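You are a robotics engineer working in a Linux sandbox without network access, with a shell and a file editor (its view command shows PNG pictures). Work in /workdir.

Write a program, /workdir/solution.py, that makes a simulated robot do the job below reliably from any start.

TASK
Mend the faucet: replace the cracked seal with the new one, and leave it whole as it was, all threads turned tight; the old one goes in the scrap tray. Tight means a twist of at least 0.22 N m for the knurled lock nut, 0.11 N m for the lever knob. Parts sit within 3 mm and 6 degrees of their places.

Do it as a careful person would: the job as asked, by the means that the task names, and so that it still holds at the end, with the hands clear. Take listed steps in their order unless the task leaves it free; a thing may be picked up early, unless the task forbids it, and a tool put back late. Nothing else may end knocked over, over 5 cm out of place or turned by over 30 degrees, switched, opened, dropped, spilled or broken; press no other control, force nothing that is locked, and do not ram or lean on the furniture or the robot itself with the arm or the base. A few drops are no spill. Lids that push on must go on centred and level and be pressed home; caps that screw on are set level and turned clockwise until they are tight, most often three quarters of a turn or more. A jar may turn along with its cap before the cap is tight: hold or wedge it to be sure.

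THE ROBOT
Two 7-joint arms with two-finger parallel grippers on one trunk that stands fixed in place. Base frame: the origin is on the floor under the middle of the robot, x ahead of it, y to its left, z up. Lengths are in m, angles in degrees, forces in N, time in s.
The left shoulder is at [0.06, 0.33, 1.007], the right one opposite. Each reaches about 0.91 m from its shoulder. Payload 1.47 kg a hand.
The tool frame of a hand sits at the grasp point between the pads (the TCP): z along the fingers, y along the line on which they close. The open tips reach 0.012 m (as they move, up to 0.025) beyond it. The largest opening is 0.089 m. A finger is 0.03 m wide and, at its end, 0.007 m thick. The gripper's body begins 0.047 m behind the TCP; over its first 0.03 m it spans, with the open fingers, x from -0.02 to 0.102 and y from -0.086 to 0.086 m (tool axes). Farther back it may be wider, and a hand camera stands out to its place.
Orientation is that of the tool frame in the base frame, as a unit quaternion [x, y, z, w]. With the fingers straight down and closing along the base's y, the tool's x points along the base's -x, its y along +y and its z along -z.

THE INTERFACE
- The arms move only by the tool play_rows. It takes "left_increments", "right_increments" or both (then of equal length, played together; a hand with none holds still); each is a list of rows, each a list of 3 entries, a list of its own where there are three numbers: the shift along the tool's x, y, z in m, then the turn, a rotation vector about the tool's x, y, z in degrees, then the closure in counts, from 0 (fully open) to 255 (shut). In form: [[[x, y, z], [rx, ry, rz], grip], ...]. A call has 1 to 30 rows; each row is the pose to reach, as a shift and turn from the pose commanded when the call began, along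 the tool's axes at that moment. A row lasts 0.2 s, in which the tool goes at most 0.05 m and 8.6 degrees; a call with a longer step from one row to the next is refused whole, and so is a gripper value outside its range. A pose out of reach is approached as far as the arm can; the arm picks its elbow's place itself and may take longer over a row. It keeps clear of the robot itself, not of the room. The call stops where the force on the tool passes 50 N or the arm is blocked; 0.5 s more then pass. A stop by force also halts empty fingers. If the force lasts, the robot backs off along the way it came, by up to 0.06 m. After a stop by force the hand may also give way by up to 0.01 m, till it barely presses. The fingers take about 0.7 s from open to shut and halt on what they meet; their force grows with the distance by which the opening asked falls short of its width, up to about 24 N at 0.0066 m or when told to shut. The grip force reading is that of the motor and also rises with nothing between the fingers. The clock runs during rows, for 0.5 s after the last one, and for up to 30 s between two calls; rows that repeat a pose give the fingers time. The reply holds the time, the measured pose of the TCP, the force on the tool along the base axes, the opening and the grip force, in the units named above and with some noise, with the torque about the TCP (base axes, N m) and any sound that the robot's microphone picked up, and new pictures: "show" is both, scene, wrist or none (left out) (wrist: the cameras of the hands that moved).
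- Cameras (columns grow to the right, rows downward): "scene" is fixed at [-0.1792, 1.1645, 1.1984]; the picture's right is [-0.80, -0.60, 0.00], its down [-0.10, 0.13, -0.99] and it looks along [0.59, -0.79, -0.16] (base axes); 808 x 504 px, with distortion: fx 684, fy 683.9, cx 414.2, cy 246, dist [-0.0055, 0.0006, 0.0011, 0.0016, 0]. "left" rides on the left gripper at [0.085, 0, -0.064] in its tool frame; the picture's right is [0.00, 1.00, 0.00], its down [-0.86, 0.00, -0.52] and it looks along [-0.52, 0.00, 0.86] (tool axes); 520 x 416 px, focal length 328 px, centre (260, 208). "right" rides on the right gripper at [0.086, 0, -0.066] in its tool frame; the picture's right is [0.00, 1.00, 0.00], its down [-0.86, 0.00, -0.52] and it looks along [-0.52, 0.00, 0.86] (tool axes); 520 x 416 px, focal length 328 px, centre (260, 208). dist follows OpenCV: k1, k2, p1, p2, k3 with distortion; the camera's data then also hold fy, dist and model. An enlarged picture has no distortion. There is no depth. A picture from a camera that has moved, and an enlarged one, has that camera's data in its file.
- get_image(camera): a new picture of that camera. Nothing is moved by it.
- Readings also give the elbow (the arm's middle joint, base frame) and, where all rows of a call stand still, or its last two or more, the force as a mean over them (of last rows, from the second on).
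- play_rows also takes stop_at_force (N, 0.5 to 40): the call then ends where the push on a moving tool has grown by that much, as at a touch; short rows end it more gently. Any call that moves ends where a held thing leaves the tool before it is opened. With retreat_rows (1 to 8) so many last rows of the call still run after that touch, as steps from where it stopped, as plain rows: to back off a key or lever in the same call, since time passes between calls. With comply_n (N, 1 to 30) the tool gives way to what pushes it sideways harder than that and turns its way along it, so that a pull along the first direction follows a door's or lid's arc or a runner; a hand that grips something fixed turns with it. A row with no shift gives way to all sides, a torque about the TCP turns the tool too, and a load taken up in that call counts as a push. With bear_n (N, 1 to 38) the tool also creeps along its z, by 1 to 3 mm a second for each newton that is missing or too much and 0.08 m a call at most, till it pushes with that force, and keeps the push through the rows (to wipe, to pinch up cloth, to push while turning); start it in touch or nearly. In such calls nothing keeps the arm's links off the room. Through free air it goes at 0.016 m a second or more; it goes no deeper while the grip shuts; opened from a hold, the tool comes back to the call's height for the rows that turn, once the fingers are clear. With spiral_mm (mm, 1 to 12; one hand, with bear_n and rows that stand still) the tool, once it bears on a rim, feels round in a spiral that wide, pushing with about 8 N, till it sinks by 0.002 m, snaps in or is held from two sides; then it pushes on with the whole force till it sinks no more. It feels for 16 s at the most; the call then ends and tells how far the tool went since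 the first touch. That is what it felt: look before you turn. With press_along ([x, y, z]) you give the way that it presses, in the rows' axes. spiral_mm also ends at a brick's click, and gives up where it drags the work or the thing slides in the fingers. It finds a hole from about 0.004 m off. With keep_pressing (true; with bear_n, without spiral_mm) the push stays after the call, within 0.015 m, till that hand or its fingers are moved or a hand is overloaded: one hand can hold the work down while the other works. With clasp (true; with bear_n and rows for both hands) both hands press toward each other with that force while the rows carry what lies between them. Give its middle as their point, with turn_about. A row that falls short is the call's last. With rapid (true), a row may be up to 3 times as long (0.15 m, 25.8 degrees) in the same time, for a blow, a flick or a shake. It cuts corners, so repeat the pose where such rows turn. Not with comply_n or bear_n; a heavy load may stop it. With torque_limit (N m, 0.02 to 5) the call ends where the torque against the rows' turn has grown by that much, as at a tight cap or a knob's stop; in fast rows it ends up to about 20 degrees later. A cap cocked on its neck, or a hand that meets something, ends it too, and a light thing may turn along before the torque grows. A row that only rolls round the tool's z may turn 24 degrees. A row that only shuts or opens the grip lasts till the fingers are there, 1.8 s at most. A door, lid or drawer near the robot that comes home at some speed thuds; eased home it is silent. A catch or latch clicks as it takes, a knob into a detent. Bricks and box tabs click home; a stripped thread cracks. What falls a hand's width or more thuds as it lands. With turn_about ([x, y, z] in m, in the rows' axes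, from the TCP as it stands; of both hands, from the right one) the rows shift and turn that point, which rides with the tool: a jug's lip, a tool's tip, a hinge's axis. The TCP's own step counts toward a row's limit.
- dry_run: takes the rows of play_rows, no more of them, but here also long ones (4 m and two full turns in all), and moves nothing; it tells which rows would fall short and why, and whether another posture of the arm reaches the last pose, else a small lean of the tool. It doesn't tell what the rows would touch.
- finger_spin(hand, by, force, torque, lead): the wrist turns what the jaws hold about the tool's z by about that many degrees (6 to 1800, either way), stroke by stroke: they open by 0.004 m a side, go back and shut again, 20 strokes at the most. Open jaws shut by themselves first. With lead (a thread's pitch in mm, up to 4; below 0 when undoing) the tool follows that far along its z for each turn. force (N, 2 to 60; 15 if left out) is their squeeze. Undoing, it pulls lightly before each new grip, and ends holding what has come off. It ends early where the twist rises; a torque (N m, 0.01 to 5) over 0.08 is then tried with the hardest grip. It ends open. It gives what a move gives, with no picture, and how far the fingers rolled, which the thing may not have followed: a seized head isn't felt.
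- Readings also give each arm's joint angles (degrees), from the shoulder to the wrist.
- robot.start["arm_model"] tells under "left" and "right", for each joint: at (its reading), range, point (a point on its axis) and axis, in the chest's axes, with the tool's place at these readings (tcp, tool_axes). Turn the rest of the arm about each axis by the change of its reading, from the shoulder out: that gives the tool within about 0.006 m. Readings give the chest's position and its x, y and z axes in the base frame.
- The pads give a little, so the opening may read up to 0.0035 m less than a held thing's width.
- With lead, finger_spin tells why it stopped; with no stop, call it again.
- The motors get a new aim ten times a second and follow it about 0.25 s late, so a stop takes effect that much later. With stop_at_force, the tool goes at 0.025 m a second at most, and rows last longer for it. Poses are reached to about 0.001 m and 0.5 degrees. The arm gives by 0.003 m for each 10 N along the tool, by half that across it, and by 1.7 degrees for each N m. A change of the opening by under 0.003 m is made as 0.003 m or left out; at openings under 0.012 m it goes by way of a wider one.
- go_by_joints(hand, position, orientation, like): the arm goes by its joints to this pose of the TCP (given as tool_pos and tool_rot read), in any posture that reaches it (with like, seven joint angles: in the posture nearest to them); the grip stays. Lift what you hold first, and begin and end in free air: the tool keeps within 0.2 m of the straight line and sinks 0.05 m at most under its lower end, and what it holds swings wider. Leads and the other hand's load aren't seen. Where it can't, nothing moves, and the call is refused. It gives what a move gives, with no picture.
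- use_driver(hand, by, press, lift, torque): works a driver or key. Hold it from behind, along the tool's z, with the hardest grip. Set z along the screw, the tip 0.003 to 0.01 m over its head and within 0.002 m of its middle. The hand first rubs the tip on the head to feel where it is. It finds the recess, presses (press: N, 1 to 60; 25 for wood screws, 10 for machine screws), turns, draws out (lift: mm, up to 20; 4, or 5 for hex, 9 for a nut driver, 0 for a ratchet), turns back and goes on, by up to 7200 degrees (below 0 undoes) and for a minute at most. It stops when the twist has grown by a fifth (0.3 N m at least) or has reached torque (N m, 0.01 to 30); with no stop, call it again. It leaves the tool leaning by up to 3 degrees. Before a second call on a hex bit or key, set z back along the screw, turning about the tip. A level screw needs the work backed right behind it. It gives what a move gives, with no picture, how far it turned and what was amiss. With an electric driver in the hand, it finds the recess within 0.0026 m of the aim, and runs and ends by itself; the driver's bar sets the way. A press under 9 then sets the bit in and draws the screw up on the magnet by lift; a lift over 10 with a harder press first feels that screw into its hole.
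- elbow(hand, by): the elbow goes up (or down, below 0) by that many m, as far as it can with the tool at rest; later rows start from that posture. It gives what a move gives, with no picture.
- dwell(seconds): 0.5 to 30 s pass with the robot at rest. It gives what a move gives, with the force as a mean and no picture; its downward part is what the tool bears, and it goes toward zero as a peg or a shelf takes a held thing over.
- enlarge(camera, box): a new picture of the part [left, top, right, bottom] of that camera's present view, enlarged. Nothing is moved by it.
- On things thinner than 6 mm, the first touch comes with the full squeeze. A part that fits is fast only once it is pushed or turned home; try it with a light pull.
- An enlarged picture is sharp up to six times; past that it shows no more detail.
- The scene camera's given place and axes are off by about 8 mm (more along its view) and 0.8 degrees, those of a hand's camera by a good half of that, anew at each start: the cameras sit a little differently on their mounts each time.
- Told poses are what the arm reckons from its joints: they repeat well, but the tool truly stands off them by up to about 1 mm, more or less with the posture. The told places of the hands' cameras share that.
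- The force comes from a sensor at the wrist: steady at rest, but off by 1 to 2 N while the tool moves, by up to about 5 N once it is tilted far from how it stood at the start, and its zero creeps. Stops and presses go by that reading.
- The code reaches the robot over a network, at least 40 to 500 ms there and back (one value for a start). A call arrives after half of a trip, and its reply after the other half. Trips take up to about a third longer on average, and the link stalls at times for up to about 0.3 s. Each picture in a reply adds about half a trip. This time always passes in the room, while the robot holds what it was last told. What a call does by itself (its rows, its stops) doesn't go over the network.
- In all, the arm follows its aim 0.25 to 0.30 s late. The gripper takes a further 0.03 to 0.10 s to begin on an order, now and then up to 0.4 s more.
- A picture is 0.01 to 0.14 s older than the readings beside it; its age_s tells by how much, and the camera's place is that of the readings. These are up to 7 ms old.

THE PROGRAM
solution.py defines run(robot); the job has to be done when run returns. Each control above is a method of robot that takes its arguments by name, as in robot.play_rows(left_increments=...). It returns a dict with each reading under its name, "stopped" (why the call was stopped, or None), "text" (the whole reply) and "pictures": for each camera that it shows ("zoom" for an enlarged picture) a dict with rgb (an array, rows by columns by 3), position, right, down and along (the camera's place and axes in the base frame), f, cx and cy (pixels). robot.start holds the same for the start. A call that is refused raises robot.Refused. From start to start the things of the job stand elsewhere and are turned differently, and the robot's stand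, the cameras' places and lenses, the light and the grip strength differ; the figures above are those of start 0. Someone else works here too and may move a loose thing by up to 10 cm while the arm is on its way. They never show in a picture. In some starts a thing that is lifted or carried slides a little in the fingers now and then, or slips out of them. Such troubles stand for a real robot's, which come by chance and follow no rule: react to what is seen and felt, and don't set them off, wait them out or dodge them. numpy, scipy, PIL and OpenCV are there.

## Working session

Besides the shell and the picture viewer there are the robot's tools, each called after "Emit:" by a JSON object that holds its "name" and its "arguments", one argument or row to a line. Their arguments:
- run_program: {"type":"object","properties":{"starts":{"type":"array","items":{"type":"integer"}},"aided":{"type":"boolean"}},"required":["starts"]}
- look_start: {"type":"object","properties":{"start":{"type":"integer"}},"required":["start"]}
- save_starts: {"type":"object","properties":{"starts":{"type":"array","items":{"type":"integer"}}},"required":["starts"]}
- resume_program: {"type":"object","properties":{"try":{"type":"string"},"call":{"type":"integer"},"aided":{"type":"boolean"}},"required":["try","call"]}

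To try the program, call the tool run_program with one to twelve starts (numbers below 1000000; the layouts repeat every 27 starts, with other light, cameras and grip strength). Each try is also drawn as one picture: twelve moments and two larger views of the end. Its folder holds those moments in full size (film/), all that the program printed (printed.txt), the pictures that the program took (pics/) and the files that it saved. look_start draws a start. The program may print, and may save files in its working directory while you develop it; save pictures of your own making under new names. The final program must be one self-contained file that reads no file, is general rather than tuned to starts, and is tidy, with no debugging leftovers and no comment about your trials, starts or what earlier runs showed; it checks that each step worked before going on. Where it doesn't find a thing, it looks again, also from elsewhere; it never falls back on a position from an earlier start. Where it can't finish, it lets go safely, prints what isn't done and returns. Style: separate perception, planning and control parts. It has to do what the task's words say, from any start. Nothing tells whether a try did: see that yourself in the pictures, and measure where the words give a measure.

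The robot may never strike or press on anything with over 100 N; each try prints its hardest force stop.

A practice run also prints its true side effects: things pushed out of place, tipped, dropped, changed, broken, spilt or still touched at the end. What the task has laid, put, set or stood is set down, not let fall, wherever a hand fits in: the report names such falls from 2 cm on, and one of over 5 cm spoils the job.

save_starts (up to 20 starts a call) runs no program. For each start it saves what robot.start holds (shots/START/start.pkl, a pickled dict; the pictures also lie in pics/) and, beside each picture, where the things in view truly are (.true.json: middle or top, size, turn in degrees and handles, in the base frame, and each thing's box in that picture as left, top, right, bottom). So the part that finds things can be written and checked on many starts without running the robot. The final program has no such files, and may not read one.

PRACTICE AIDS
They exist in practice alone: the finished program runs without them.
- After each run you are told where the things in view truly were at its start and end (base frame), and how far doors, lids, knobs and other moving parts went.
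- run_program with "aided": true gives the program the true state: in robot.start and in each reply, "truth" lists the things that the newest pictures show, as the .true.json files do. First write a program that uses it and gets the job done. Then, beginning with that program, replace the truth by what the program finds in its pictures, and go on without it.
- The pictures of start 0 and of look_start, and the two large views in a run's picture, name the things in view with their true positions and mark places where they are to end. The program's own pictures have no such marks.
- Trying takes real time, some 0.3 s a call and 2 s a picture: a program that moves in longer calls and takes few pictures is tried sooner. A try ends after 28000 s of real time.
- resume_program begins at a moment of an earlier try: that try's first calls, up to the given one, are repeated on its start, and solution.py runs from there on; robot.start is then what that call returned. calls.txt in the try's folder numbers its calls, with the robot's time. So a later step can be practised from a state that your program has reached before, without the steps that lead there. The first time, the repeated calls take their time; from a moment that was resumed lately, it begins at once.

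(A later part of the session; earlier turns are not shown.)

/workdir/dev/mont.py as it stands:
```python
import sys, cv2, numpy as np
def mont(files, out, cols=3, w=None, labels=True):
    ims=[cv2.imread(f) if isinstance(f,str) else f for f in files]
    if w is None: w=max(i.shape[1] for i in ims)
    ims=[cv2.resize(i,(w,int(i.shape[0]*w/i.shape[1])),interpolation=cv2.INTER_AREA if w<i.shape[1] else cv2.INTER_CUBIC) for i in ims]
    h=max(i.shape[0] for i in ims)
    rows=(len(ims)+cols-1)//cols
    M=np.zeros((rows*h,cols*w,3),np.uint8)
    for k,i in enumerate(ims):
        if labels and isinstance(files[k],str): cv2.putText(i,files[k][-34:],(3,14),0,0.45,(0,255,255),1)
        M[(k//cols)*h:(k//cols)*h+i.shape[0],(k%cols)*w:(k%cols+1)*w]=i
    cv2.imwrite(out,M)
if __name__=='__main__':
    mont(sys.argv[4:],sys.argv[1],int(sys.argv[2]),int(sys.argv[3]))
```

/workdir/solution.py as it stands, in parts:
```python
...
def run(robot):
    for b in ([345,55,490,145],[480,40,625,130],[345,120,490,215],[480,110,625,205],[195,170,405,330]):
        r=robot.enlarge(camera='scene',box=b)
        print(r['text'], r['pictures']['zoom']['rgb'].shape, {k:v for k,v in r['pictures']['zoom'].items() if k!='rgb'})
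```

View /workdir/dev/m.png

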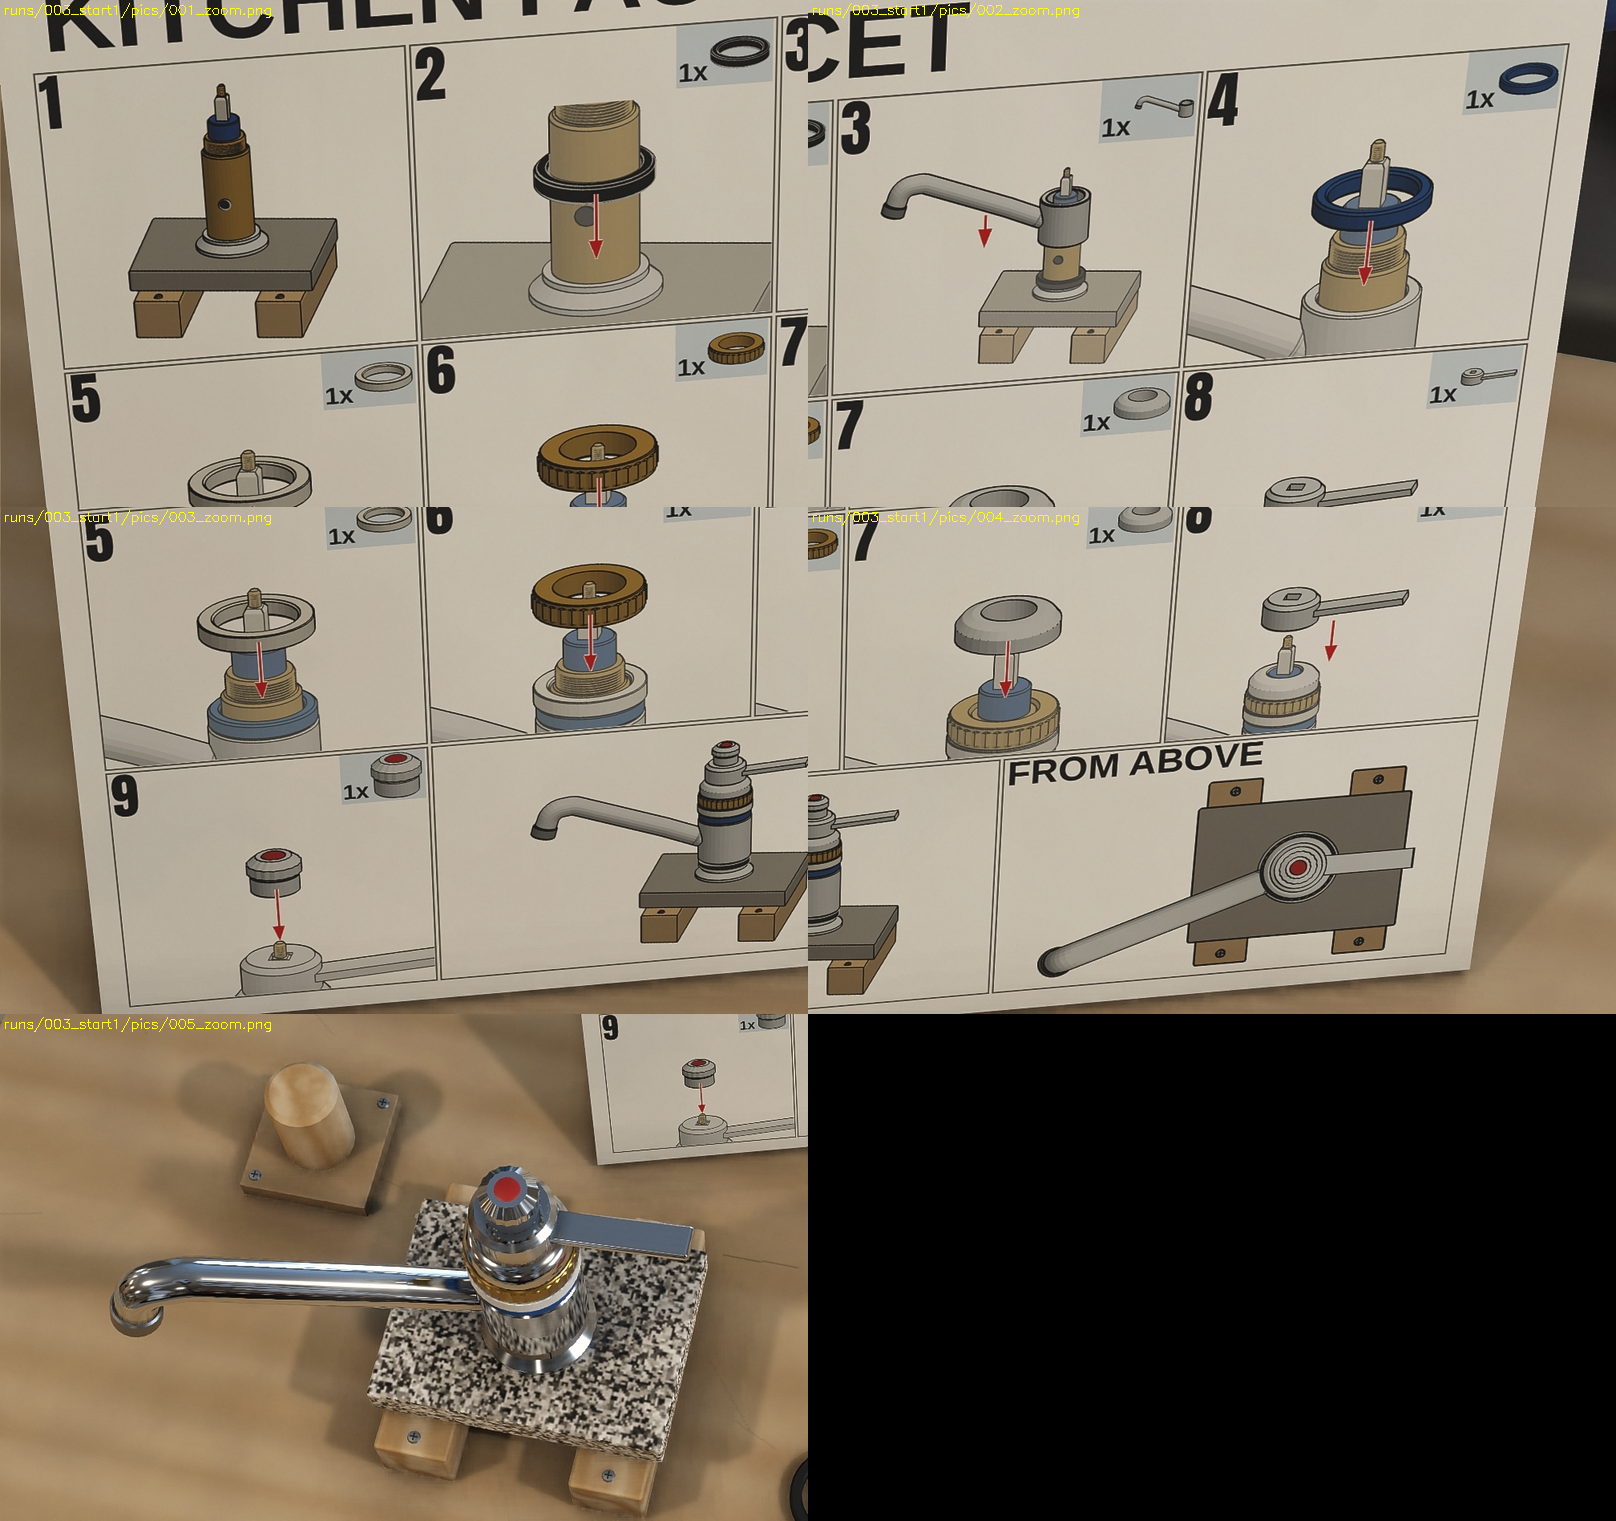

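```bash
cd /workdir
cat > dev/lib.py <<'E'
import numpy as np, json, pickle, cv2
from scipy.spatial.transform import Rotation as Rot
np.set_printoptions(precision=4,suppress=True,linewidth=160)
Z=np.array([0,0,1.])
def rz(d): return Rot.from_euler('z',d,degrees=True).as_matrix()
def ry(d): return Rot.from_euler('y',d,degrees=True).as_matrix()
def rx(d): return Rot.from_euler('x',d,degrees=True).as_matrix()
DOWN=np.diag([-1.,1,-1])
def tool(yaw,tilt=0):
    """yaw: azimuth of the tool's x (camera side) when vertical; tilt>0: fingers swing toward the camera side (camera on top)"""
    return rz(yaw)@np.diag([1.,-1,-1])@ry(tilt)
class Arm:
    def __init__(s,robot,side):
        s.robot=robot; s.side=side; s.grip=0; s.take(robot.start)
    def take(s,r):
        s.r=r
        if s.side+'_tool_pos' in r:
            s.p=np.array(r[s.side+'_tool_pos']); s.R=Rot.from_quat(r[s.side+'_tool_rot']).as_matrix()
            s.F=np.array(r[s.side+'_force']); s.T=np.array(r[s.side+'_torque']); s.w=r[s.side+'_gripper_width']; s.q=np.array(r[s.side+'_joint angles']); s.ff=r[s.side+'_finger_force']
        return r
    def rows(s,rows,**k):
        rows=[[[float(v) for v in a],[float(v) for v in b],int(g)] for a,b,g in rows]
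        return s.take(s.robot.play_rows(**{s.side+'_increments':rows},**k))
    def go(s,p=None,R=None,step=0.03,turn=7,hold=0,**k):
        p=s.p if p is None else np.array(p,float); R=s.R if R is None else R
        while True:
            d=s.R.T@(p-s.p); w=Rot.from_matrix(s.R.T@R).as_rotvec(degrees=True)
            n=max(1,int(np.ceil(max(np.linalg.norm(d)/step,np.linalg.norm(w)/turn))))
            m=min(n,30-hold)
            rows=[[d*i/n,w*i/n,s.grip] for i in range(1,m+1)]
            rows+=[rows[-1]]*hold
            r=s.rows(rows,**k)
            if m==n or r['stopped']: return r
    def goto(s,p=None,R=None,**k):
        p=s.p.copy() if p is None else p; R=s.R.copy() if R is None else R
        r=s.go(p,R,**k)
        if not r['stopped']: r=s.go(p,R)
        return r
    def shift(s,d,step=0.02,hold=0,**k):
        d=s.R.T@np.array(d,float); n=max(1,int(np.ceil(np.linalg.norm(d)/step)))
        rows=[[d*i/n,[0,0,0],s.grip] for i in range(1,n+1)]; rows+=[rows[-1]]*hold
        return s.rows(rows,**k)
    def jaw(s,g,n=1,**k):
        s.grip=int(g); return s.rows([[[0,0,0],[0,0,0],g]]*n,**k)
    def joints(s,p,R,like=None):
        k={} if like is None else dict(like=[float(v) for v in like])
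        return s.take(s.robot.go_by_joints(hand=s.side,position=[float(v) for v in p],orientation=[float(v) for v in Rot.from_matrix(R).as_quat()],**k))
    def st(s,tag=''):
        print(tag,'t',s.r.get('t'),'p',s.p,'zax',s.R[:,2].round(3),'F',s.F,'T',s.T,'w',s.w,'ff',s.ff,'stop',s.r['stopped'])
def proj(pic,P):
    d=np.asarray(P,float)-pic['position']; z=d@pic['along']
    return np.stack([pic['cx']+pic['f']*(d@pic['right'])/z,pic['cy']+pic['f']*(d@pic['down'])/z],-1)
def zoom_at(robot,cam,pic,P,half):
    u,v=proj(pic,P); z=(np.array(P)-pic['position'])@pic['along']; h=pic['f']*half/z
    H,W=pic['rgb'].shape[:2]; w=h*W/H
    b=[max(0,u-w),max(0,v-h),min(W,u+w),min(H,v+h)]
    return robot.enlarge(camera=cam,box=[int(round(x)) for x in b])['pictures']['zoom']
def truth(r): return {t['name']:t for t in r['truth']}
def load(path):
    d=json.load(open(path.replace('.png','.json'))); d={k:(np.array(v) if isinstance(v,list) else v) for k,v in d.items()}
    d['rgb']=cv2.imread(path)[:,:,::-1].copy(); return d
class Kin:
    def __init__(s,m,chest=(0,0,1.007)):
        s.at=np.array(m['at']); s.lim=np.array(m['range']); s.pt=np.array(m['point'])+chest; s.ax=np.array(m['axis']); s.ax/=np.linalg.norm(s.ax,axis=1)[:,None]
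        s.tcp=np.array(m['tcp'])+chest; s.Rt=Rot.from_matrix(np.array(m['tool_axes']).T).as_matrix()
    def fk(s,q):
        R=np.eye(3); t=np.zeros(3); P=[];A=[]
        for i in range(7):
            p=R@s.pt[i]+t; a=R@s.ax[i]; P.append(p);A.append(a)
            Ri=cv2.Rodrigues(a*np.radians(q[i]-s.at[i]))[0]
            R=Ri@R; t=Ri@(t-p)+p
        return R@s.tcp+t,R@s.Rt,np.array(P),np.array(A)
    def ik(s,p,R,q,margin=3,it=100):
        q=np.array(q,float)
        for _ in range(it):
            x,X,P,A=s.fk(q); e=np.r_[p-x,0.3*cv2.Rodrigues(R@X.T)[0].ravel()]
            if np.linalg.norm(e)<2e-4: return q
            J=np.vstack([np.cross(A,x-P).T,0.3*A.T])
            dq=np.degrees(J.T@np.linalg.solve(J@J.T+1e-4*np.eye(6),e)); dq*=min(1,20/np.abs(dq).max())
            q=np.clip(q+dq,s.lim[:,0]+margin,s.lim[:,1]-margin)
        return None
E
cat > dev/k1.py <<'E'
from lib import *
d=pickle.load(open('/workdir/shots/0/start.pkl','rb'))
rng=np.random.default_rng(0)
for side in ('left','right'):
    K=Kin(d['arm_model'][side])
    print(side,K.fk(np.zeros(7))[0],K.fk(np.zeros(7))[2])
    for p,R,name in [([.67,.16,.95],tool(180),'down cam in'),([.67,.06,1.0],tool(180),'down cam in far'),([.67,.06,1.0],tool(0),'down cam out far'),([.67,.16,.825],tool(0,85),'horiz cam top'),([.67,.16,.825],tool(-45,85),'horiz cam top -45'),([.67,.16,.825],tool(45,85),'horiz cam top 45'),([.67,.16,.825],tool(180,-50),'tilt cam under'),([.827,-.057,.76],tool(-20,60),'tray')]:
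        print(' ',name)
        sols=[]
        for k in range(30):
            q=K.ik(np.array(p),R,K.at if k==0 else rng.uniform(K.lim[:,0],K.lim[:,1])*.8)
            if q is not None:
                P=K.fk(q)[2]
                if P[3][2]>0.95: sols.append((k,q,P))
        for k,q,P in sols[:4]: print('     ',k,q.round(0),'elbow',P[3].round(2),'wrist',P[5].round(2))
E
cd dev; python3 k1.py
```

```text
left [-0.041   0.33    1.8893] [[ 0.06    0.33    1.007 ]
 [ 0.06    0.33    1.007 ]
 [ 0.06    0.33    1.3   ]
 [ 0.1125  0.33    1.3   ]
 [ 0.035   0.33    1.6425]
 [ 0.035   0.33    1.6425]
 [-0.041   0.33    1.7395]]
  down cam in
      0 [  32.   36.  -24.   72.   14.   74. -172.] elbow [0.25 0.24 1.22] wrist [0.59 0.17 1.2 ]
      2 [ -17.   91.  126.   68. -106.  122. -134.] elbow [0.35 0.38 1.03] wrist [0.62 0.21 1.2 ]
      5 [  27.   35.  -17.   73.   10.   74. -170.] elbow [0.25 0.25 1.22] wrist [0.6  0.17 1.2 ]
      6 [ -20.   48.   60.   71.  -41.   83. -144.] elbow [0.3  0.37 1.18] wrist [0.61 0.2  1.2 ]
  down cam in far
      0 [  40.   52.  -43.   43.   33.   94. -167.] elbow [0.28 0.19 1.16] wrist [0.6  0.08 1.25]
      9 [  20.   47.   10.   44.   -7.   90. -154.] elbow [0.29 0.24 1.17] wrist [0.6  0.09 1.25]
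      12 [   1.   66.   87.   40.  -72.  107. -137.] elbow [0.33 0.27 1.13] wrist [0.61 0.11 1.25]
      15 [  24.   46.   -1.   44.    1.   90. -156.] elbow [0.29 0.23 1.17] wrist [0.6  0.09 1.25]
  down cam out far
      0 [ 37.  49. -31.  43.  23.  92.  16.] elbow [0.28 0.2  1.16] wrist [0.6  0.08 1.25]
      1 [  41.   82. -136.   41.  124.  125.    7.] elbow [0.3  0.17 1.09] wrist [0.59 0.07 1.25]
      2 [  6.  53.  48.  42. -36.  95.  36.] elbow [0.31 0.26 1.16] wrist [0.61 0.1  1.25]
      3 [ 41.  52. -45.  42.  34.  94.  12.] elbow [0.28 0.19 1.16] wrist [0.6  0.08 1.25]
  horiz cam top
      1 [-54.  95.  70. 126. 165.  75. 102.] elbow [0.27 0.53 0.96] wrist [0.43 0.23 0.86]
      4 [  92.   90.  -72.  114. -148.   26. -119.] elbow [0.1  0.04 0.99] wrist [0.43 0.09 0.88]
      6 [ -30.   54.   51.  127. -172.   78.  140.] elbow [0.3  0.42 1.15] wrist [0.43 0.21 0.9 ]
      11 [ 164.  -83. -126.  109.   -0.  -89.  -53.] elbow [0.35 0.37 1.01] wrist [0.42 0.1  0.8 ]
  horiz cam top -45
      3 [-125.  -59.  126.  123.  159.   92. -135.] elbow [0.25 0.13 1.13] wrist [0.46 0.29 0.9 ]
      8 [-49.  63.  58. 114. 117.  34. 172.] elbow [0.27 0.51 1.12] wrist [0.51 0.34 0.92]
      9 [-40.  77.  43. 109. -65. -47. -18.] elbow [0.31 0.49 1.03] wrist [0.48 0.32 0.77]
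      11 [ -14.   40.   17.  118.  129.   62. -169.] elbow [0.28 0.37 1.2 ] wrist [0.49 0.32 0.92]
  horiz cam top 45
      16 [ 43.  51.  -8.  96. -89.  77. 146.] elbow [0.25 0.16 1.15] wrist [0.47 0.02 0.91]
      22 [-97. -77. 117.  99. -39.  40. 130.] elbow [0.14 0.05 1.05] wrist [0.46 0.03 0.9 ]
      28 [ -17.   96.   76.  101. -172.  129.  111.] elbow [0.35 0.36 0.96] wrist [0.45 0.04 0.87]
  tilt cam under
      0 [  65.   51.  -60.  123.  -33.  -27. -106.] elbow [0.2  0.13 1.17] wrist [0.47 0.23 0.97]
      1 [155. -85. -97. 106.  42. -78.  90.] elbow [0.35 0.41 1.03] wrist [0.48 0.08 0.98]
      2 [ 131.  -71. -103.  120. -134.   60.  -88.] elbow [0.28 0.51 1.09] wrist [0.48 0.24 0.99]
      3 [-119.  -45.  130.  125.  -16.  -25. -127.] elbow [0.21 0.15 1.19] wrist [0.45 0.22 0.95]
  tray
      14 [ 39.  89. -22.  39.  43.  -5. -15.] elbow [0.3  0.16 0.96] wrist [0.58 0.01 0.82]
      16 [-144.  -87.  160.   45.   16.   -8.    8.] elbow [0.31 0.17 0.98] wrist [0.59 0.04 0.82]
      23 [-154.  -86.  168.   35.  -61.   -2.   74.] elbow [0.33 0.21 0.97] wrist [0.64 0.09 0.87]
      24 [ 35.  86. -22.  46.  -3.  -9.  28.] elbow [0.31 0.18 0.98] wrist [0.61 0.06 0.83]
right [-0.041  -0.33    1.8892] [[ 0.06   -0.33    1.007 ]
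 [ 0.06   -0.33    1.007 ]
 [ 0.06   -0.33    1.3   ]
 [ 0.1125 -0.33    1.3   ]
 [ 0.035  -0.33    1.6424]
 [ 0.035  -0.33    1.6424]
 [-0.041  -0.33    1.7394]]
  down cam in
  down cam in far
  down cam out far
  horiz cam top
      2 [  14.   82.   60.   79. -162.   85.  117.] elbow [ 0.33 -0.22  1.02] wrist [0.43 0.09 0.88]
      8 [  48.   62.    3.   74. -119.   61.  141.] elbow [ 0.25 -0.12  1.1 ] wrist [0.43 0.11 0.91]
  horiz cam top -45
  horiz cam top 45
      0 [  39.   54.   -2.   87.  170.   47. -171.] elbow [ 0.27 -0.16  1.14] wrist [ 0.49 -0.    0.92]
      1 [ 43.  77. -15.  74.  -7. -57.  18.] elbow [ 0.28 -0.14  1.03] wrist [ 0.51 -0.04  0.77]
      3 [  4.  92.  59.  81. -23. -46. -50.] elbow [ 0.35 -0.26  0.97] wrist [0.45 0.02 0.8 ]
      6 [ 46.  77. -20.  74.  -6. -57.  22.] elbow [ 0.28 -0.13  1.02] wrist [ 0.51 -0.04  0.78]
  tilt cam under
      0 [ 51.  56. -11.  71. -59.  30. -86.] elbow [ 0.24 -0.13  1.13] wrist [0.48 0.08 0.99]
      2 [   7.   93.   90.   73. -143.   82.  -95.] elbow [ 0.34 -0.24  0.99] wrist [0.48 0.08 0.98]
      6 [  16.   69.   55.   70. -112.   62.  -83.] elbow [ 0.32 -0.21  1.08] wrist [0.49 0.08 0.99]
      8 [ 45.  56.  -1.  70. -69.  34. -83.] elbow [ 0.25 -0.14  1.13] wrist [0.49 0.08 0.99]
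  tray
      7 [-127.  -86.  123.   59.   -4.   18.   81.] elbow [ 0.27 -0.12  1.  ] wrist [ 0.6  -0.05  0.87]
      8 [ 34.  74. -17.  54. -68.  32. 109.] elbow [ 0.31 -0.18  1.04] wrist [ 0.61 -0.06  0.9 ]
      13 [-171.  -79. -139.   54. -119.   57.  107.] elbow [ 0.35 -0.25  1.02] wrist [ 0.61 -0.06  0.9 ]
      17 [ 29.  73.  -6.  53. -79.  36. 110.] elbow [ 0.32 -0.19  1.04] wrist [ 0.61 -0.06  0.91]
```

```bash
cd /workdir; cat > solution.py <<'E'
import sys; sys.path.insert(0,'/workdir/dev')
from lib import *
def run(robot):
    L=Arm(robot,'left'); sc=robot.start['pictures']['scene']
    P=np.array([0.42,0.25,1.02])
    d=P-sc['position']; az=np.degrees(np.arctan2(d[1],d[0])); print('az',az)
    # tool x toward the scene camera: look at the y-z plane
    L.goto(P,tool(az+180+10)); L.st('a'); print(L.q)
    for g in (0,64,110,180,255):
        L.jaw(g,5); L.st(f'g{g}')
        zoom_at(robot,'scene',sc,P+[0,0,0.04],0.08)
    L.jaw(110,5)
    L.goto(P,tool(az+90)); L.st('b'); print(L.q)
    zoom_at(robot,'scene',sc,P+[0,0,0.06],0.10)
    zoom_at(robot,'scene',sc,P+[0,0,0.15],0.2)
    L.jaw(0,5)
    L.goto([0.45,0.16,1.0],tool(180)); 
    r=L.goto([0.52,0.16,0.92],tool(180,-59)); L.st('c'); print(L.q)
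    pic=robot.get_image(camera='left')['pictures']['left']
    zoom_at(robot,'left',pic,[.67,.16,.91],0.05)
    zoom_at(robot,'left',pic,[.67,.16,.82],0.05)
    zoom_at(robot,'left',pic,[.67,.26,.86],0.1)
    print(L.r['text'])
E
```

```text
(no output)
```

Emit:
{"name": "run_program", "arguments": {
  "starts": [6]
}}

```text
start 6: the program ran to its end; ended at 39 s after 26 calls; force stops 0; side effects: none; picture: runs/004_start6/film.png
truly, at the start (base frame, m): new seal middle [0.603, 0.048, 0.744], turned -57.0 degrees; swivel spout middle [0.641, 0.238, 0.868], turned -70.0 degrees; blue top seal middle [0.67, 0.16, 0.871], turned -90.0 degrees; glide ring middle [0.67, 0.16, 0.88], turned -90.0 degrees; dome cover middle [0.67, 0.16, 0.905], turned -90.0 degrees; faucet lever middle [0.67, 0.129, 0.923], turned -90.0 degrees; knurled lock nut middle [0.67, 0.16, 0.891], turned -90.0 degrees; lever knob middle [0.67, 0.16, 0.943], turned -90.0 degrees; cracked seal middle [0.67, 0.16, 0.812], turned -90.0 degrees; scrap tray top [0.612, -0.07, 0.743], turned -13.0 degrees
truly, at the end (base frame, m): new seal middle [0.603, 0.048, 0.744], turned -57.0 degrees; swivel spout middle [0.641, 0.238, 0.868], turned -70.0 degrees; blue top seal middle [0.67, 0.16, 0.871], turned -90.0 degrees; glide ring middle [0.67, 0.16, 0.88], turned -90.0 degrees; dome cover middle [0.67, 0.16, 0.905], turned -90.0 degrees; faucet lever middle [0.67, 0.129, 0.923], turned -90.0 degrees; knurled lock nut middle [0.67, 0.16, 0.891], turned -90.0 degrees; lever knob middle [0.67, 0.16, 0.943], turned -90.0 degrees; cracked seal middle [0.67, 0.16, 0.812], turned -90.0 degrees; scrap tray top [0.612, -0.07, 0.743], turned -13.0 degrees; scrap tray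 middle [0.612, -0.07, 0.754], turned -13.0 degrees; faucet leaflet middle [0.922, -0.03, 0.873], turned -93.0 degrees
az -50.36378034754054
a t 3.3 p [0.42   0.2499 1.0208] zax [ 0.  0. -1.] F [-0.1  0.4  0.3] T [-0.06 -0.02  0.01] w 0.0888 ff 0.1 stop None
[  94.4  -53.7  -56.4  125.5  -42.2   91.1 -168.3]
g0 t 5.3 p [0.42   0.25   1.0207] zax [ 0.  0. -1.] F [-0.1  0.2  0. ] T [-0.02 -0.01  0.01] w 0.0888 ff 0.0 stop None
g64 t 8.1 p [0.4199 0.25   1.0207] zax [-0.001 -0.002 -1.   ] F [-0.2  0.2  0.1] T [-0.03 -0.02  0.01] w 0.0668 ff 0.1 stop None
g110 t 10.9 p [0.42   0.25   1.0207] zax [ 0.  0. -1.] F [-0.2  0.2  0. ] T [-0.03 -0.03  0.01] w 0.0508 ff 0.2 stop None
g180 t 14.0 p [0.42   0.25   1.0207] zax [-0.001 -0.002 -1.   ] F [0.  0.2 0. ] T [-0.03 -0.01  0.01] w 0.026 ff 0.1 stop None
g255 t 16.8 p [0.4199 0.25   1.0207] zax [ 0.  0. -1.] F [-0.1  0.1  0.3] T [-0.02 -0.02  0.01] w 0.0 ff 22.2 stop None
b t 23.5 p [0.4206 0.2497 1.0203] zax [ 0.002 -0.001 -1.   ] F [-0.1  0.  -0.1] T [ 0.   -0.02  0.01] w 0.0504 ff 0.0 stop None
[ 151.5 -110.3  -26.1  118.2  -77.5  154.8 -175.5]
c t 35.7 p [0.52   0.1605 0.9195] zax [ 0.858  0.006 -0.514] F [-1.9  0.6 -1.7] T [-0.02 -0.37 -0.09] w 0.0883 ff 0.0 stop None
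[ 114.5  -94.1  -82.6  155.8 -144.3   94.1  -95.3]
t: 35.7
left_tool_pos: [0.52, 0.1605, 0.9195]
left_tool_rot: [-0.004, 0.87, 0.001, 0.493]
left_force: [-1.9, 0.6, -1.7]
left_torque: [-0.02, -0.37, -0.09]
left_gripper_width: 0.0883
left_finger_force: 0.0
left_joint angles: [114.5, -94.1, -82.6, 155.8, -144.3, 94.1, -95.3]
left_elbow: [0.2292, 0.575, 0.9932]
right_tool_pos: [0.3793, -0.0957, 1.184]
right_tool_rot: [-0.001, 1.0, 0.0, 0.0]
right_force: [0.1, 0.1, 0.3]
right_torque: [-0.03, 0.02, 0.0]
right_gripper_width: 0.0888
right_finger_force: 0.0
right_joint angles: [43.8, -11.7, -6.2, 93.2, -1.3, 98.4, -142.6]
right_elbow: [0.0579, -0.3398, 1.305]
left joints allow a turn about the tool's z of: [120.0, -280.0]
chest position: [0.0003, 0.0001, 1.0069]
chest axes: [[1.0, 0.0, 0.0], [0.0, 1.0, 0.0], [0.0, 0.0, 1.0]]
```

```bash
cd /workdir; ls runs/004_start6/pics | grep png; cat runs/004_start6/calls.txt | tail -12; python3 dev/mont.py dev/m.png 2 808 $(ls runs/004_start6/pics/*zoom*.png | sed -n '1p;3p;5p;6p;7p')
```

```text
000_left.png
000_right.png
000_scene.png
005_zoom.png
007_zoom.png
010_zoom.png
012_zoom.png
015_zoom.png
020_zoom.png
021_zoom.png
029_left.png
030_zoom.png
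031_zoom.png
032_zoom.png
15 23.5 s play_rows
16 23.9 s enlarge
17 24.6 s enlarge
18 27.2 s play_rows
19 30.6 s play_rows
20 31.8 s play_rows
21 34.5 s play_rows
22 35.7 s play_rows
23 36.2 s get_image
24 36.8 s enlarge
25 37.5 s enlarge
26 38.1 s enlarge
```

View /workdir/dev/m.png

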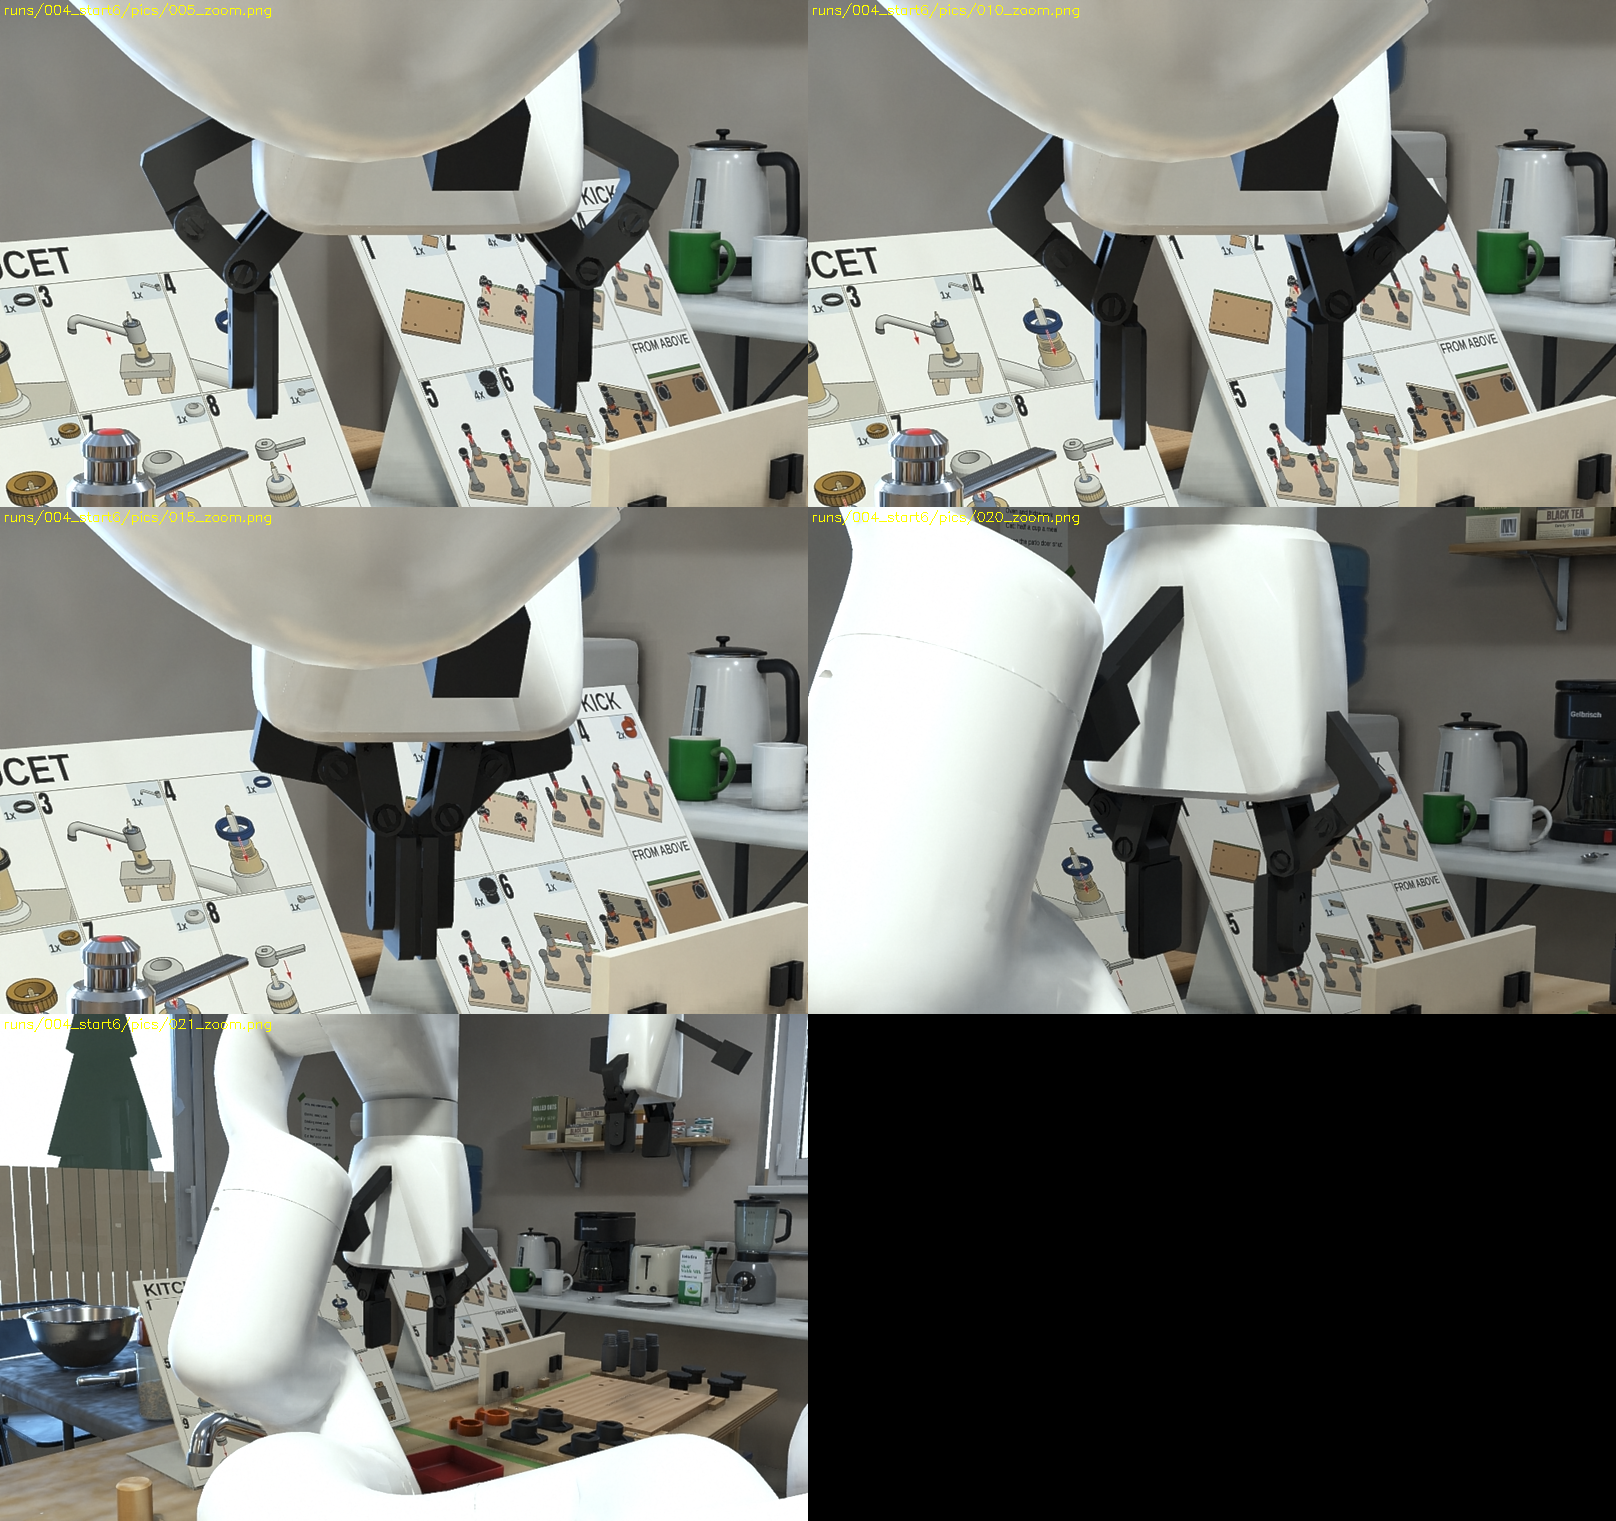

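```bash
cd /workdir; cat > dev/side.py <<'E'
from lib import *
from mont import mont
def ortho(path,c,n,u0,u1,z0,z1,s=6000):
    """resample onto the vertical plane through c with normal n"""
    pic=load(path); c=np.array(c); n=c-pic['position']; n[2]=0; n/=np.linalg.norm(n); u=np.cross(n,Z)
    U,V=np.meshgrid(np.arange(u0,u1,1/s),np.arange(z1,z0,-1/s))
    P=np.array([c[0],c[1],0])+U[...,None]*u+V[...,None]*Z
    m=proj(pic,P).astype(np.float32)
    im=cv2.remap(pic['rgb'][:,:,::-1].copy(),m[...,0],m[...,1],cv2.INTER_CUBIC)
    for z in np.arange(np.ceil(z0*200)/200,z1,0.005):
        y=int((z1-z)*s); cv2.line(im,(0,y),(25,y),(0,255,255),1)
        if round(z*1000)%10==0: cv2.putText(im,f'{z:.3f}',(27,y+4),0,0.45,(0,255,255),1)
    for x in np.arange(np.ceil(u0*200)/200,u1,0.005):
        X=int((x-u0)*s); cv2.line(im,(X,0),(X,12),(0,255,255),1)
        if round(x*1000)%10==0: cv2.putText(im,f'{x*1000:.0f}',(X-10,26),0,0.4,(0,255,255),1)
    return im
if __name__=='__main__':
    d='/workdir/runs/004_start6/pics/'
    print(load(d+'030_zoom.png')['position'])
    mont([ortho(d+'030_zoom.png',[.67,.16,0],0,-.055,.055,.86,.96,7000),ortho(d+'031_zoom.png',[.67,.16,0],0,-.055,.055,.77,.87,7000),cv2.imread(d+'029_left.png')[::-1,::-1].copy(),cv2.imread(d+'032_zoom.png')[::-1,::-1].copy()],'m.png',2,770)
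E
cd dev; python3 side.py
```

```text
[0.4187 0.16   0.8797]
```

View /workdir/dev/m.png

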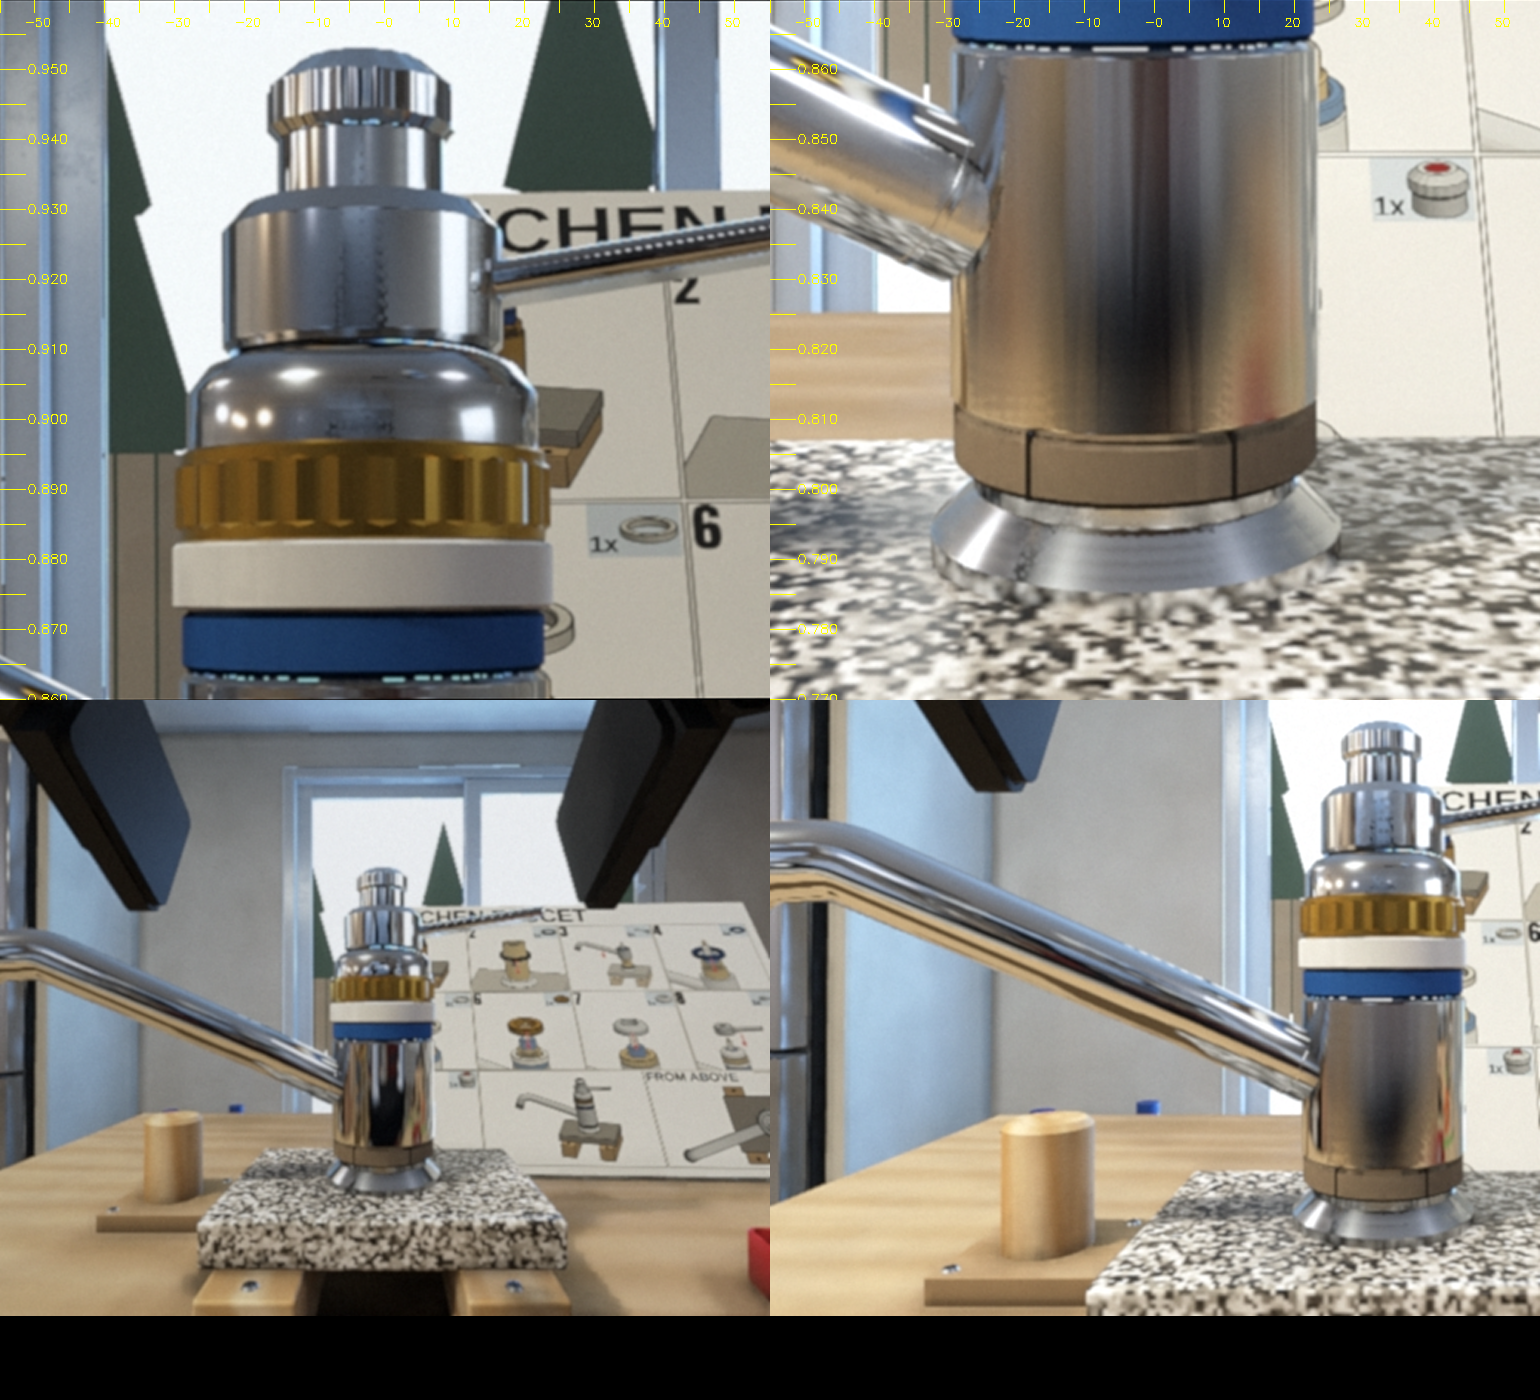

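```bash
cd /workdir; cat >> dev/lib.py <<'E'
def tip(w): return 0.012+np.sqrt(0.055**2-(w/2-0.0089)**2)-0.04204
def cnt(w): return int(np.clip(round(255*(1-w/0.0888)),0,255))
def turn(A,deg,dz=0,per=20,**k):
    n=int(np.ceil(abs(deg)/per)); return A.rows([[[0,0,dz*i/n],[0,0,deg*i/n],A.grip] for i in range(1,n+1)],**k)
def extra(r):
    return ' | '.join(l for l in r['text'].split('\n') if not l.startswith(('left_','right_','chest','t:')))
def show(r,*names):
    T=truth(r)
    for n in names:
        for k,t in T.items():
            if n in k: print('   TRUE',k,t.get('centre'),'yaw',t.get('yaw'),'tilt',t.get('tilt'),t.get('foot_top_z'))
def yaw_of(R): return np.degrees(np.arctan2(-R[0,1],R[1,1]))+180
E
cat > solution.py <<'E'
import sys; sys.path.insert(0,'/workdir/dev')
from lib import *
def run(robot):
    L=Arm(robot,'left'); sc=robot.start['pictures']['scene']
    c=np.array([.67,.16,0])
    turn(L,-170); L.st('turned'); print(L.q)
    L.grip=cnt(0.045)
    L.goto(c+Z*1.02,tool(0),show='wrist'); L.st('above'); print(L.q)
    L.goto(c+Z*(0.937+tip(.027)),tool(0),show='wrist'); L.st('at')
    L.jaw(255,5); L.st('grip')
    for i in range(3):
        r=L.take(robot.finger_spin(hand='left',by=-360,force=20,lead=-1)); L.st('spin'); print(extra(r), {k:v for k,v in r.items() if not k.startswith(('left_','right_','chest','text','truth'))}); print(L.q)
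        r=zoom_at(robot,'scene',sc,c+Z*.93,0.05)
        r=robot.get_image(camera='left'); show(r,'knob')
        if L.w<0.028: break
E
```

```text
(no output)
```

Emit:
{"name": "run_program", "arguments": {
  "starts": [6],
  "aided": true
}}

```text
start 6: the program ran to its end; ended at 131 s after 15 calls; force stops 0; side effects: none; picture: runs/005_start6/film.png
truly, at the start (base frame, m): new seal middle [0.603, 0.048, 0.744], turned -57.0 degrees; swivel spout middle [0.641, 0.238, 0.868], turned -70.0 degrees; blue top seal middle [0.67, 0.16, 0.871], turned -90.0 degrees; glide ring middle [0.67, 0.16, 0.88], turned -90.0 degrees; dome cover middle [0.67, 0.16, 0.905], turned -90.0 degrees; faucet lever middle [0.67, 0.129, 0.923], turned -90.0 degrees; knurled lock nut middle [0.67, 0.16, 0.891], turned -90.0 degrees; lever knob middle [0.67, 0.16, 0.943], turned -90.0 degrees; cracked seal middle [0.67, 0.16, 0.812], turned -90.0 degrees; scrap tray top [0.612, -0.07, 0.743], turned -13.0 degrees
truly, at the end (base frame, m): new seal middle [0.603, 0.048, 0.744], turned -57.0 degrees; swivel spout middle [0.641, 0.238, 0.868], turned -70.0 degrees; blue top seal middle [0.67, 0.16, 0.871], turned -90.0 degrees; glide ring middle [0.67, 0.16, 0.88], turned -90.0 degrees; dome cover middle [0.67, 0.16, 0.905], turned -90.0 degrees; faucet lever middle [0.67, 0.129, 0.923], turned -90.0 degrees; knurled lock nut middle [0.67, 0.16, 0.891], turned -90.0 degrees; lever knob middle [0.67, 0.16, 0.946], turned -89.0 degrees; cracked seal middle [0.67, 0.16, 0.812], turned -90.0 degrees; scrap tray top [0.612, -0.07, 0.743], turned -13.0 degrees; scrap tray middle [0.612, -0.07, 0.754], turned -13.0 degrees; faucet leaflet middle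 [0.922, -0.03, 0.873], turned -93.0 degrees
turned t 2.6 p [0.3889 0.2514 1.1336] zax [-0.006 -0.001 -1.   ] F [ 0.  -0.4 -0.3] T [ 0.06 -0.02  0.  ] w 0.0888 ff 0.2 stop None
[ 39.3 -27.1 -18.5 113.6  -8.1  92.5  12.7]
above t 8.8 p [0.6703 0.1604 1.019 ] zax [ 0.002  0.    -1.   ] F [ 0.   0.3 -0.2] T [-0.05 -0.01  0.01] w 0.0452 ff 0.1 stop None
[ 30.1  36.5 -24.9  60.2  14.5  86.    8.5]
at t 11.6 p [0.6704 0.1602 0.9617] zax [ 0.002  0.    -1.   ] F [-0.1  0.1 -0.2] T [-0.02 -0.01  0.  ] w 0.0452 ff 0.2 stop None
grip t 14.0 p [0.67   0.1602 0.9617] zax [ 0.     0.002 -1.   ] F [ 0.5 -0.2  2.3] T [0.03 0.05 0.  ] w 0.0267 ff 28.2 stop None
spin t 50.2 p [0.6699 0.1601 0.9625] zax [-0.002  0.008 -1.   ] F [ 0.2 -0.4 -0.2] T [0.06 0.02 0.  ] w 0.0392 ff 0.1 stop None
fingers rolled: -360.0 | strokes: 4 {'stopped': None, 't': 50.2, 'fingers rolled': -360.0, 'strokes': 4, 'pictures': {}}
[ 23.6  34.4 -11.8  70.6   6.3  75.8  11.9]
   TRUE lever knob [0.67, 0.16, 0.944] yaw -90.0 tilt 0 [0.933, 0.954]
spin t 89.4 p [0.6696 0.1601 0.9646] zax [-0.    0.01 -1.  ] F [ 0.1 -0.2 -0.2] T [0.03 0.01 0.  ] w 0.0392 ff 0.1 stop None
fingers rolled: -360.0 | strokes: 4 {'stopped': None, 't': 89.4, 'fingers rolled': -360.0, 'strokes': 4, 'pictures': {}}
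[19.1 33.9 -5.  70.5  2.3 75.9 14.8]
   TRUE lever knob [0.67, 0.16, 0.945] yaw -90.0 tilt 0 [0.934, 0.955]
spin t 129.0 p [0.6693 0.1602 0.9654] zax [-0.004  0.006 -1.   ] F [ 0.4 -0.1  0. ] T [0.01 0.05 0.  ] w 0.0392 ff 0.0 stop None
fingers rolled: -360.0 | strokes: 4 {'stopped': None, 't': 129.0, 'fingers rolled': -360.0, 'strokes': 4, 'pictures': {}}
[16.6 33.9 -1.3 70.2  0.4 76.2 16.4]
   TRUE lever knob [0.67, 0.16, 0.946] yaw -89.0 tilt 0 [0.935, 0.956]
```

```bash
cd /workdir; cat > solution.py <<'E'
import sys; sys.path.insert(0,'/workdir/dev')
from lib import *
def run(robot):
    L=Arm(robot,'left'); sc=pickle.load(open('/workdir/shots/6/start.pkl','rb'))['pictures']['scene']
    c=np.array([.67,.16,0]); L.grip=cnt(0.039)
    for i in range(5):
        r=L.take(robot.finger_spin(hand='left',by=-360,force=20,lead=-1)); L.st('spin'); print(extra(r)); print(L.q)
        r=robot.get_image(camera='left'); show(r,'knob')
        if L.w<0.028: break
    L.grip=255
    L.shift([0,0,.03],step=0.003,stop_at_force=8); L.st('lift')
    zoom_at(robot,'scene',sc,c+Z*.95,0.05)
    r=robot.get_image(camera='left'); show(r,'knob')
E
```

```text
(no output)
```

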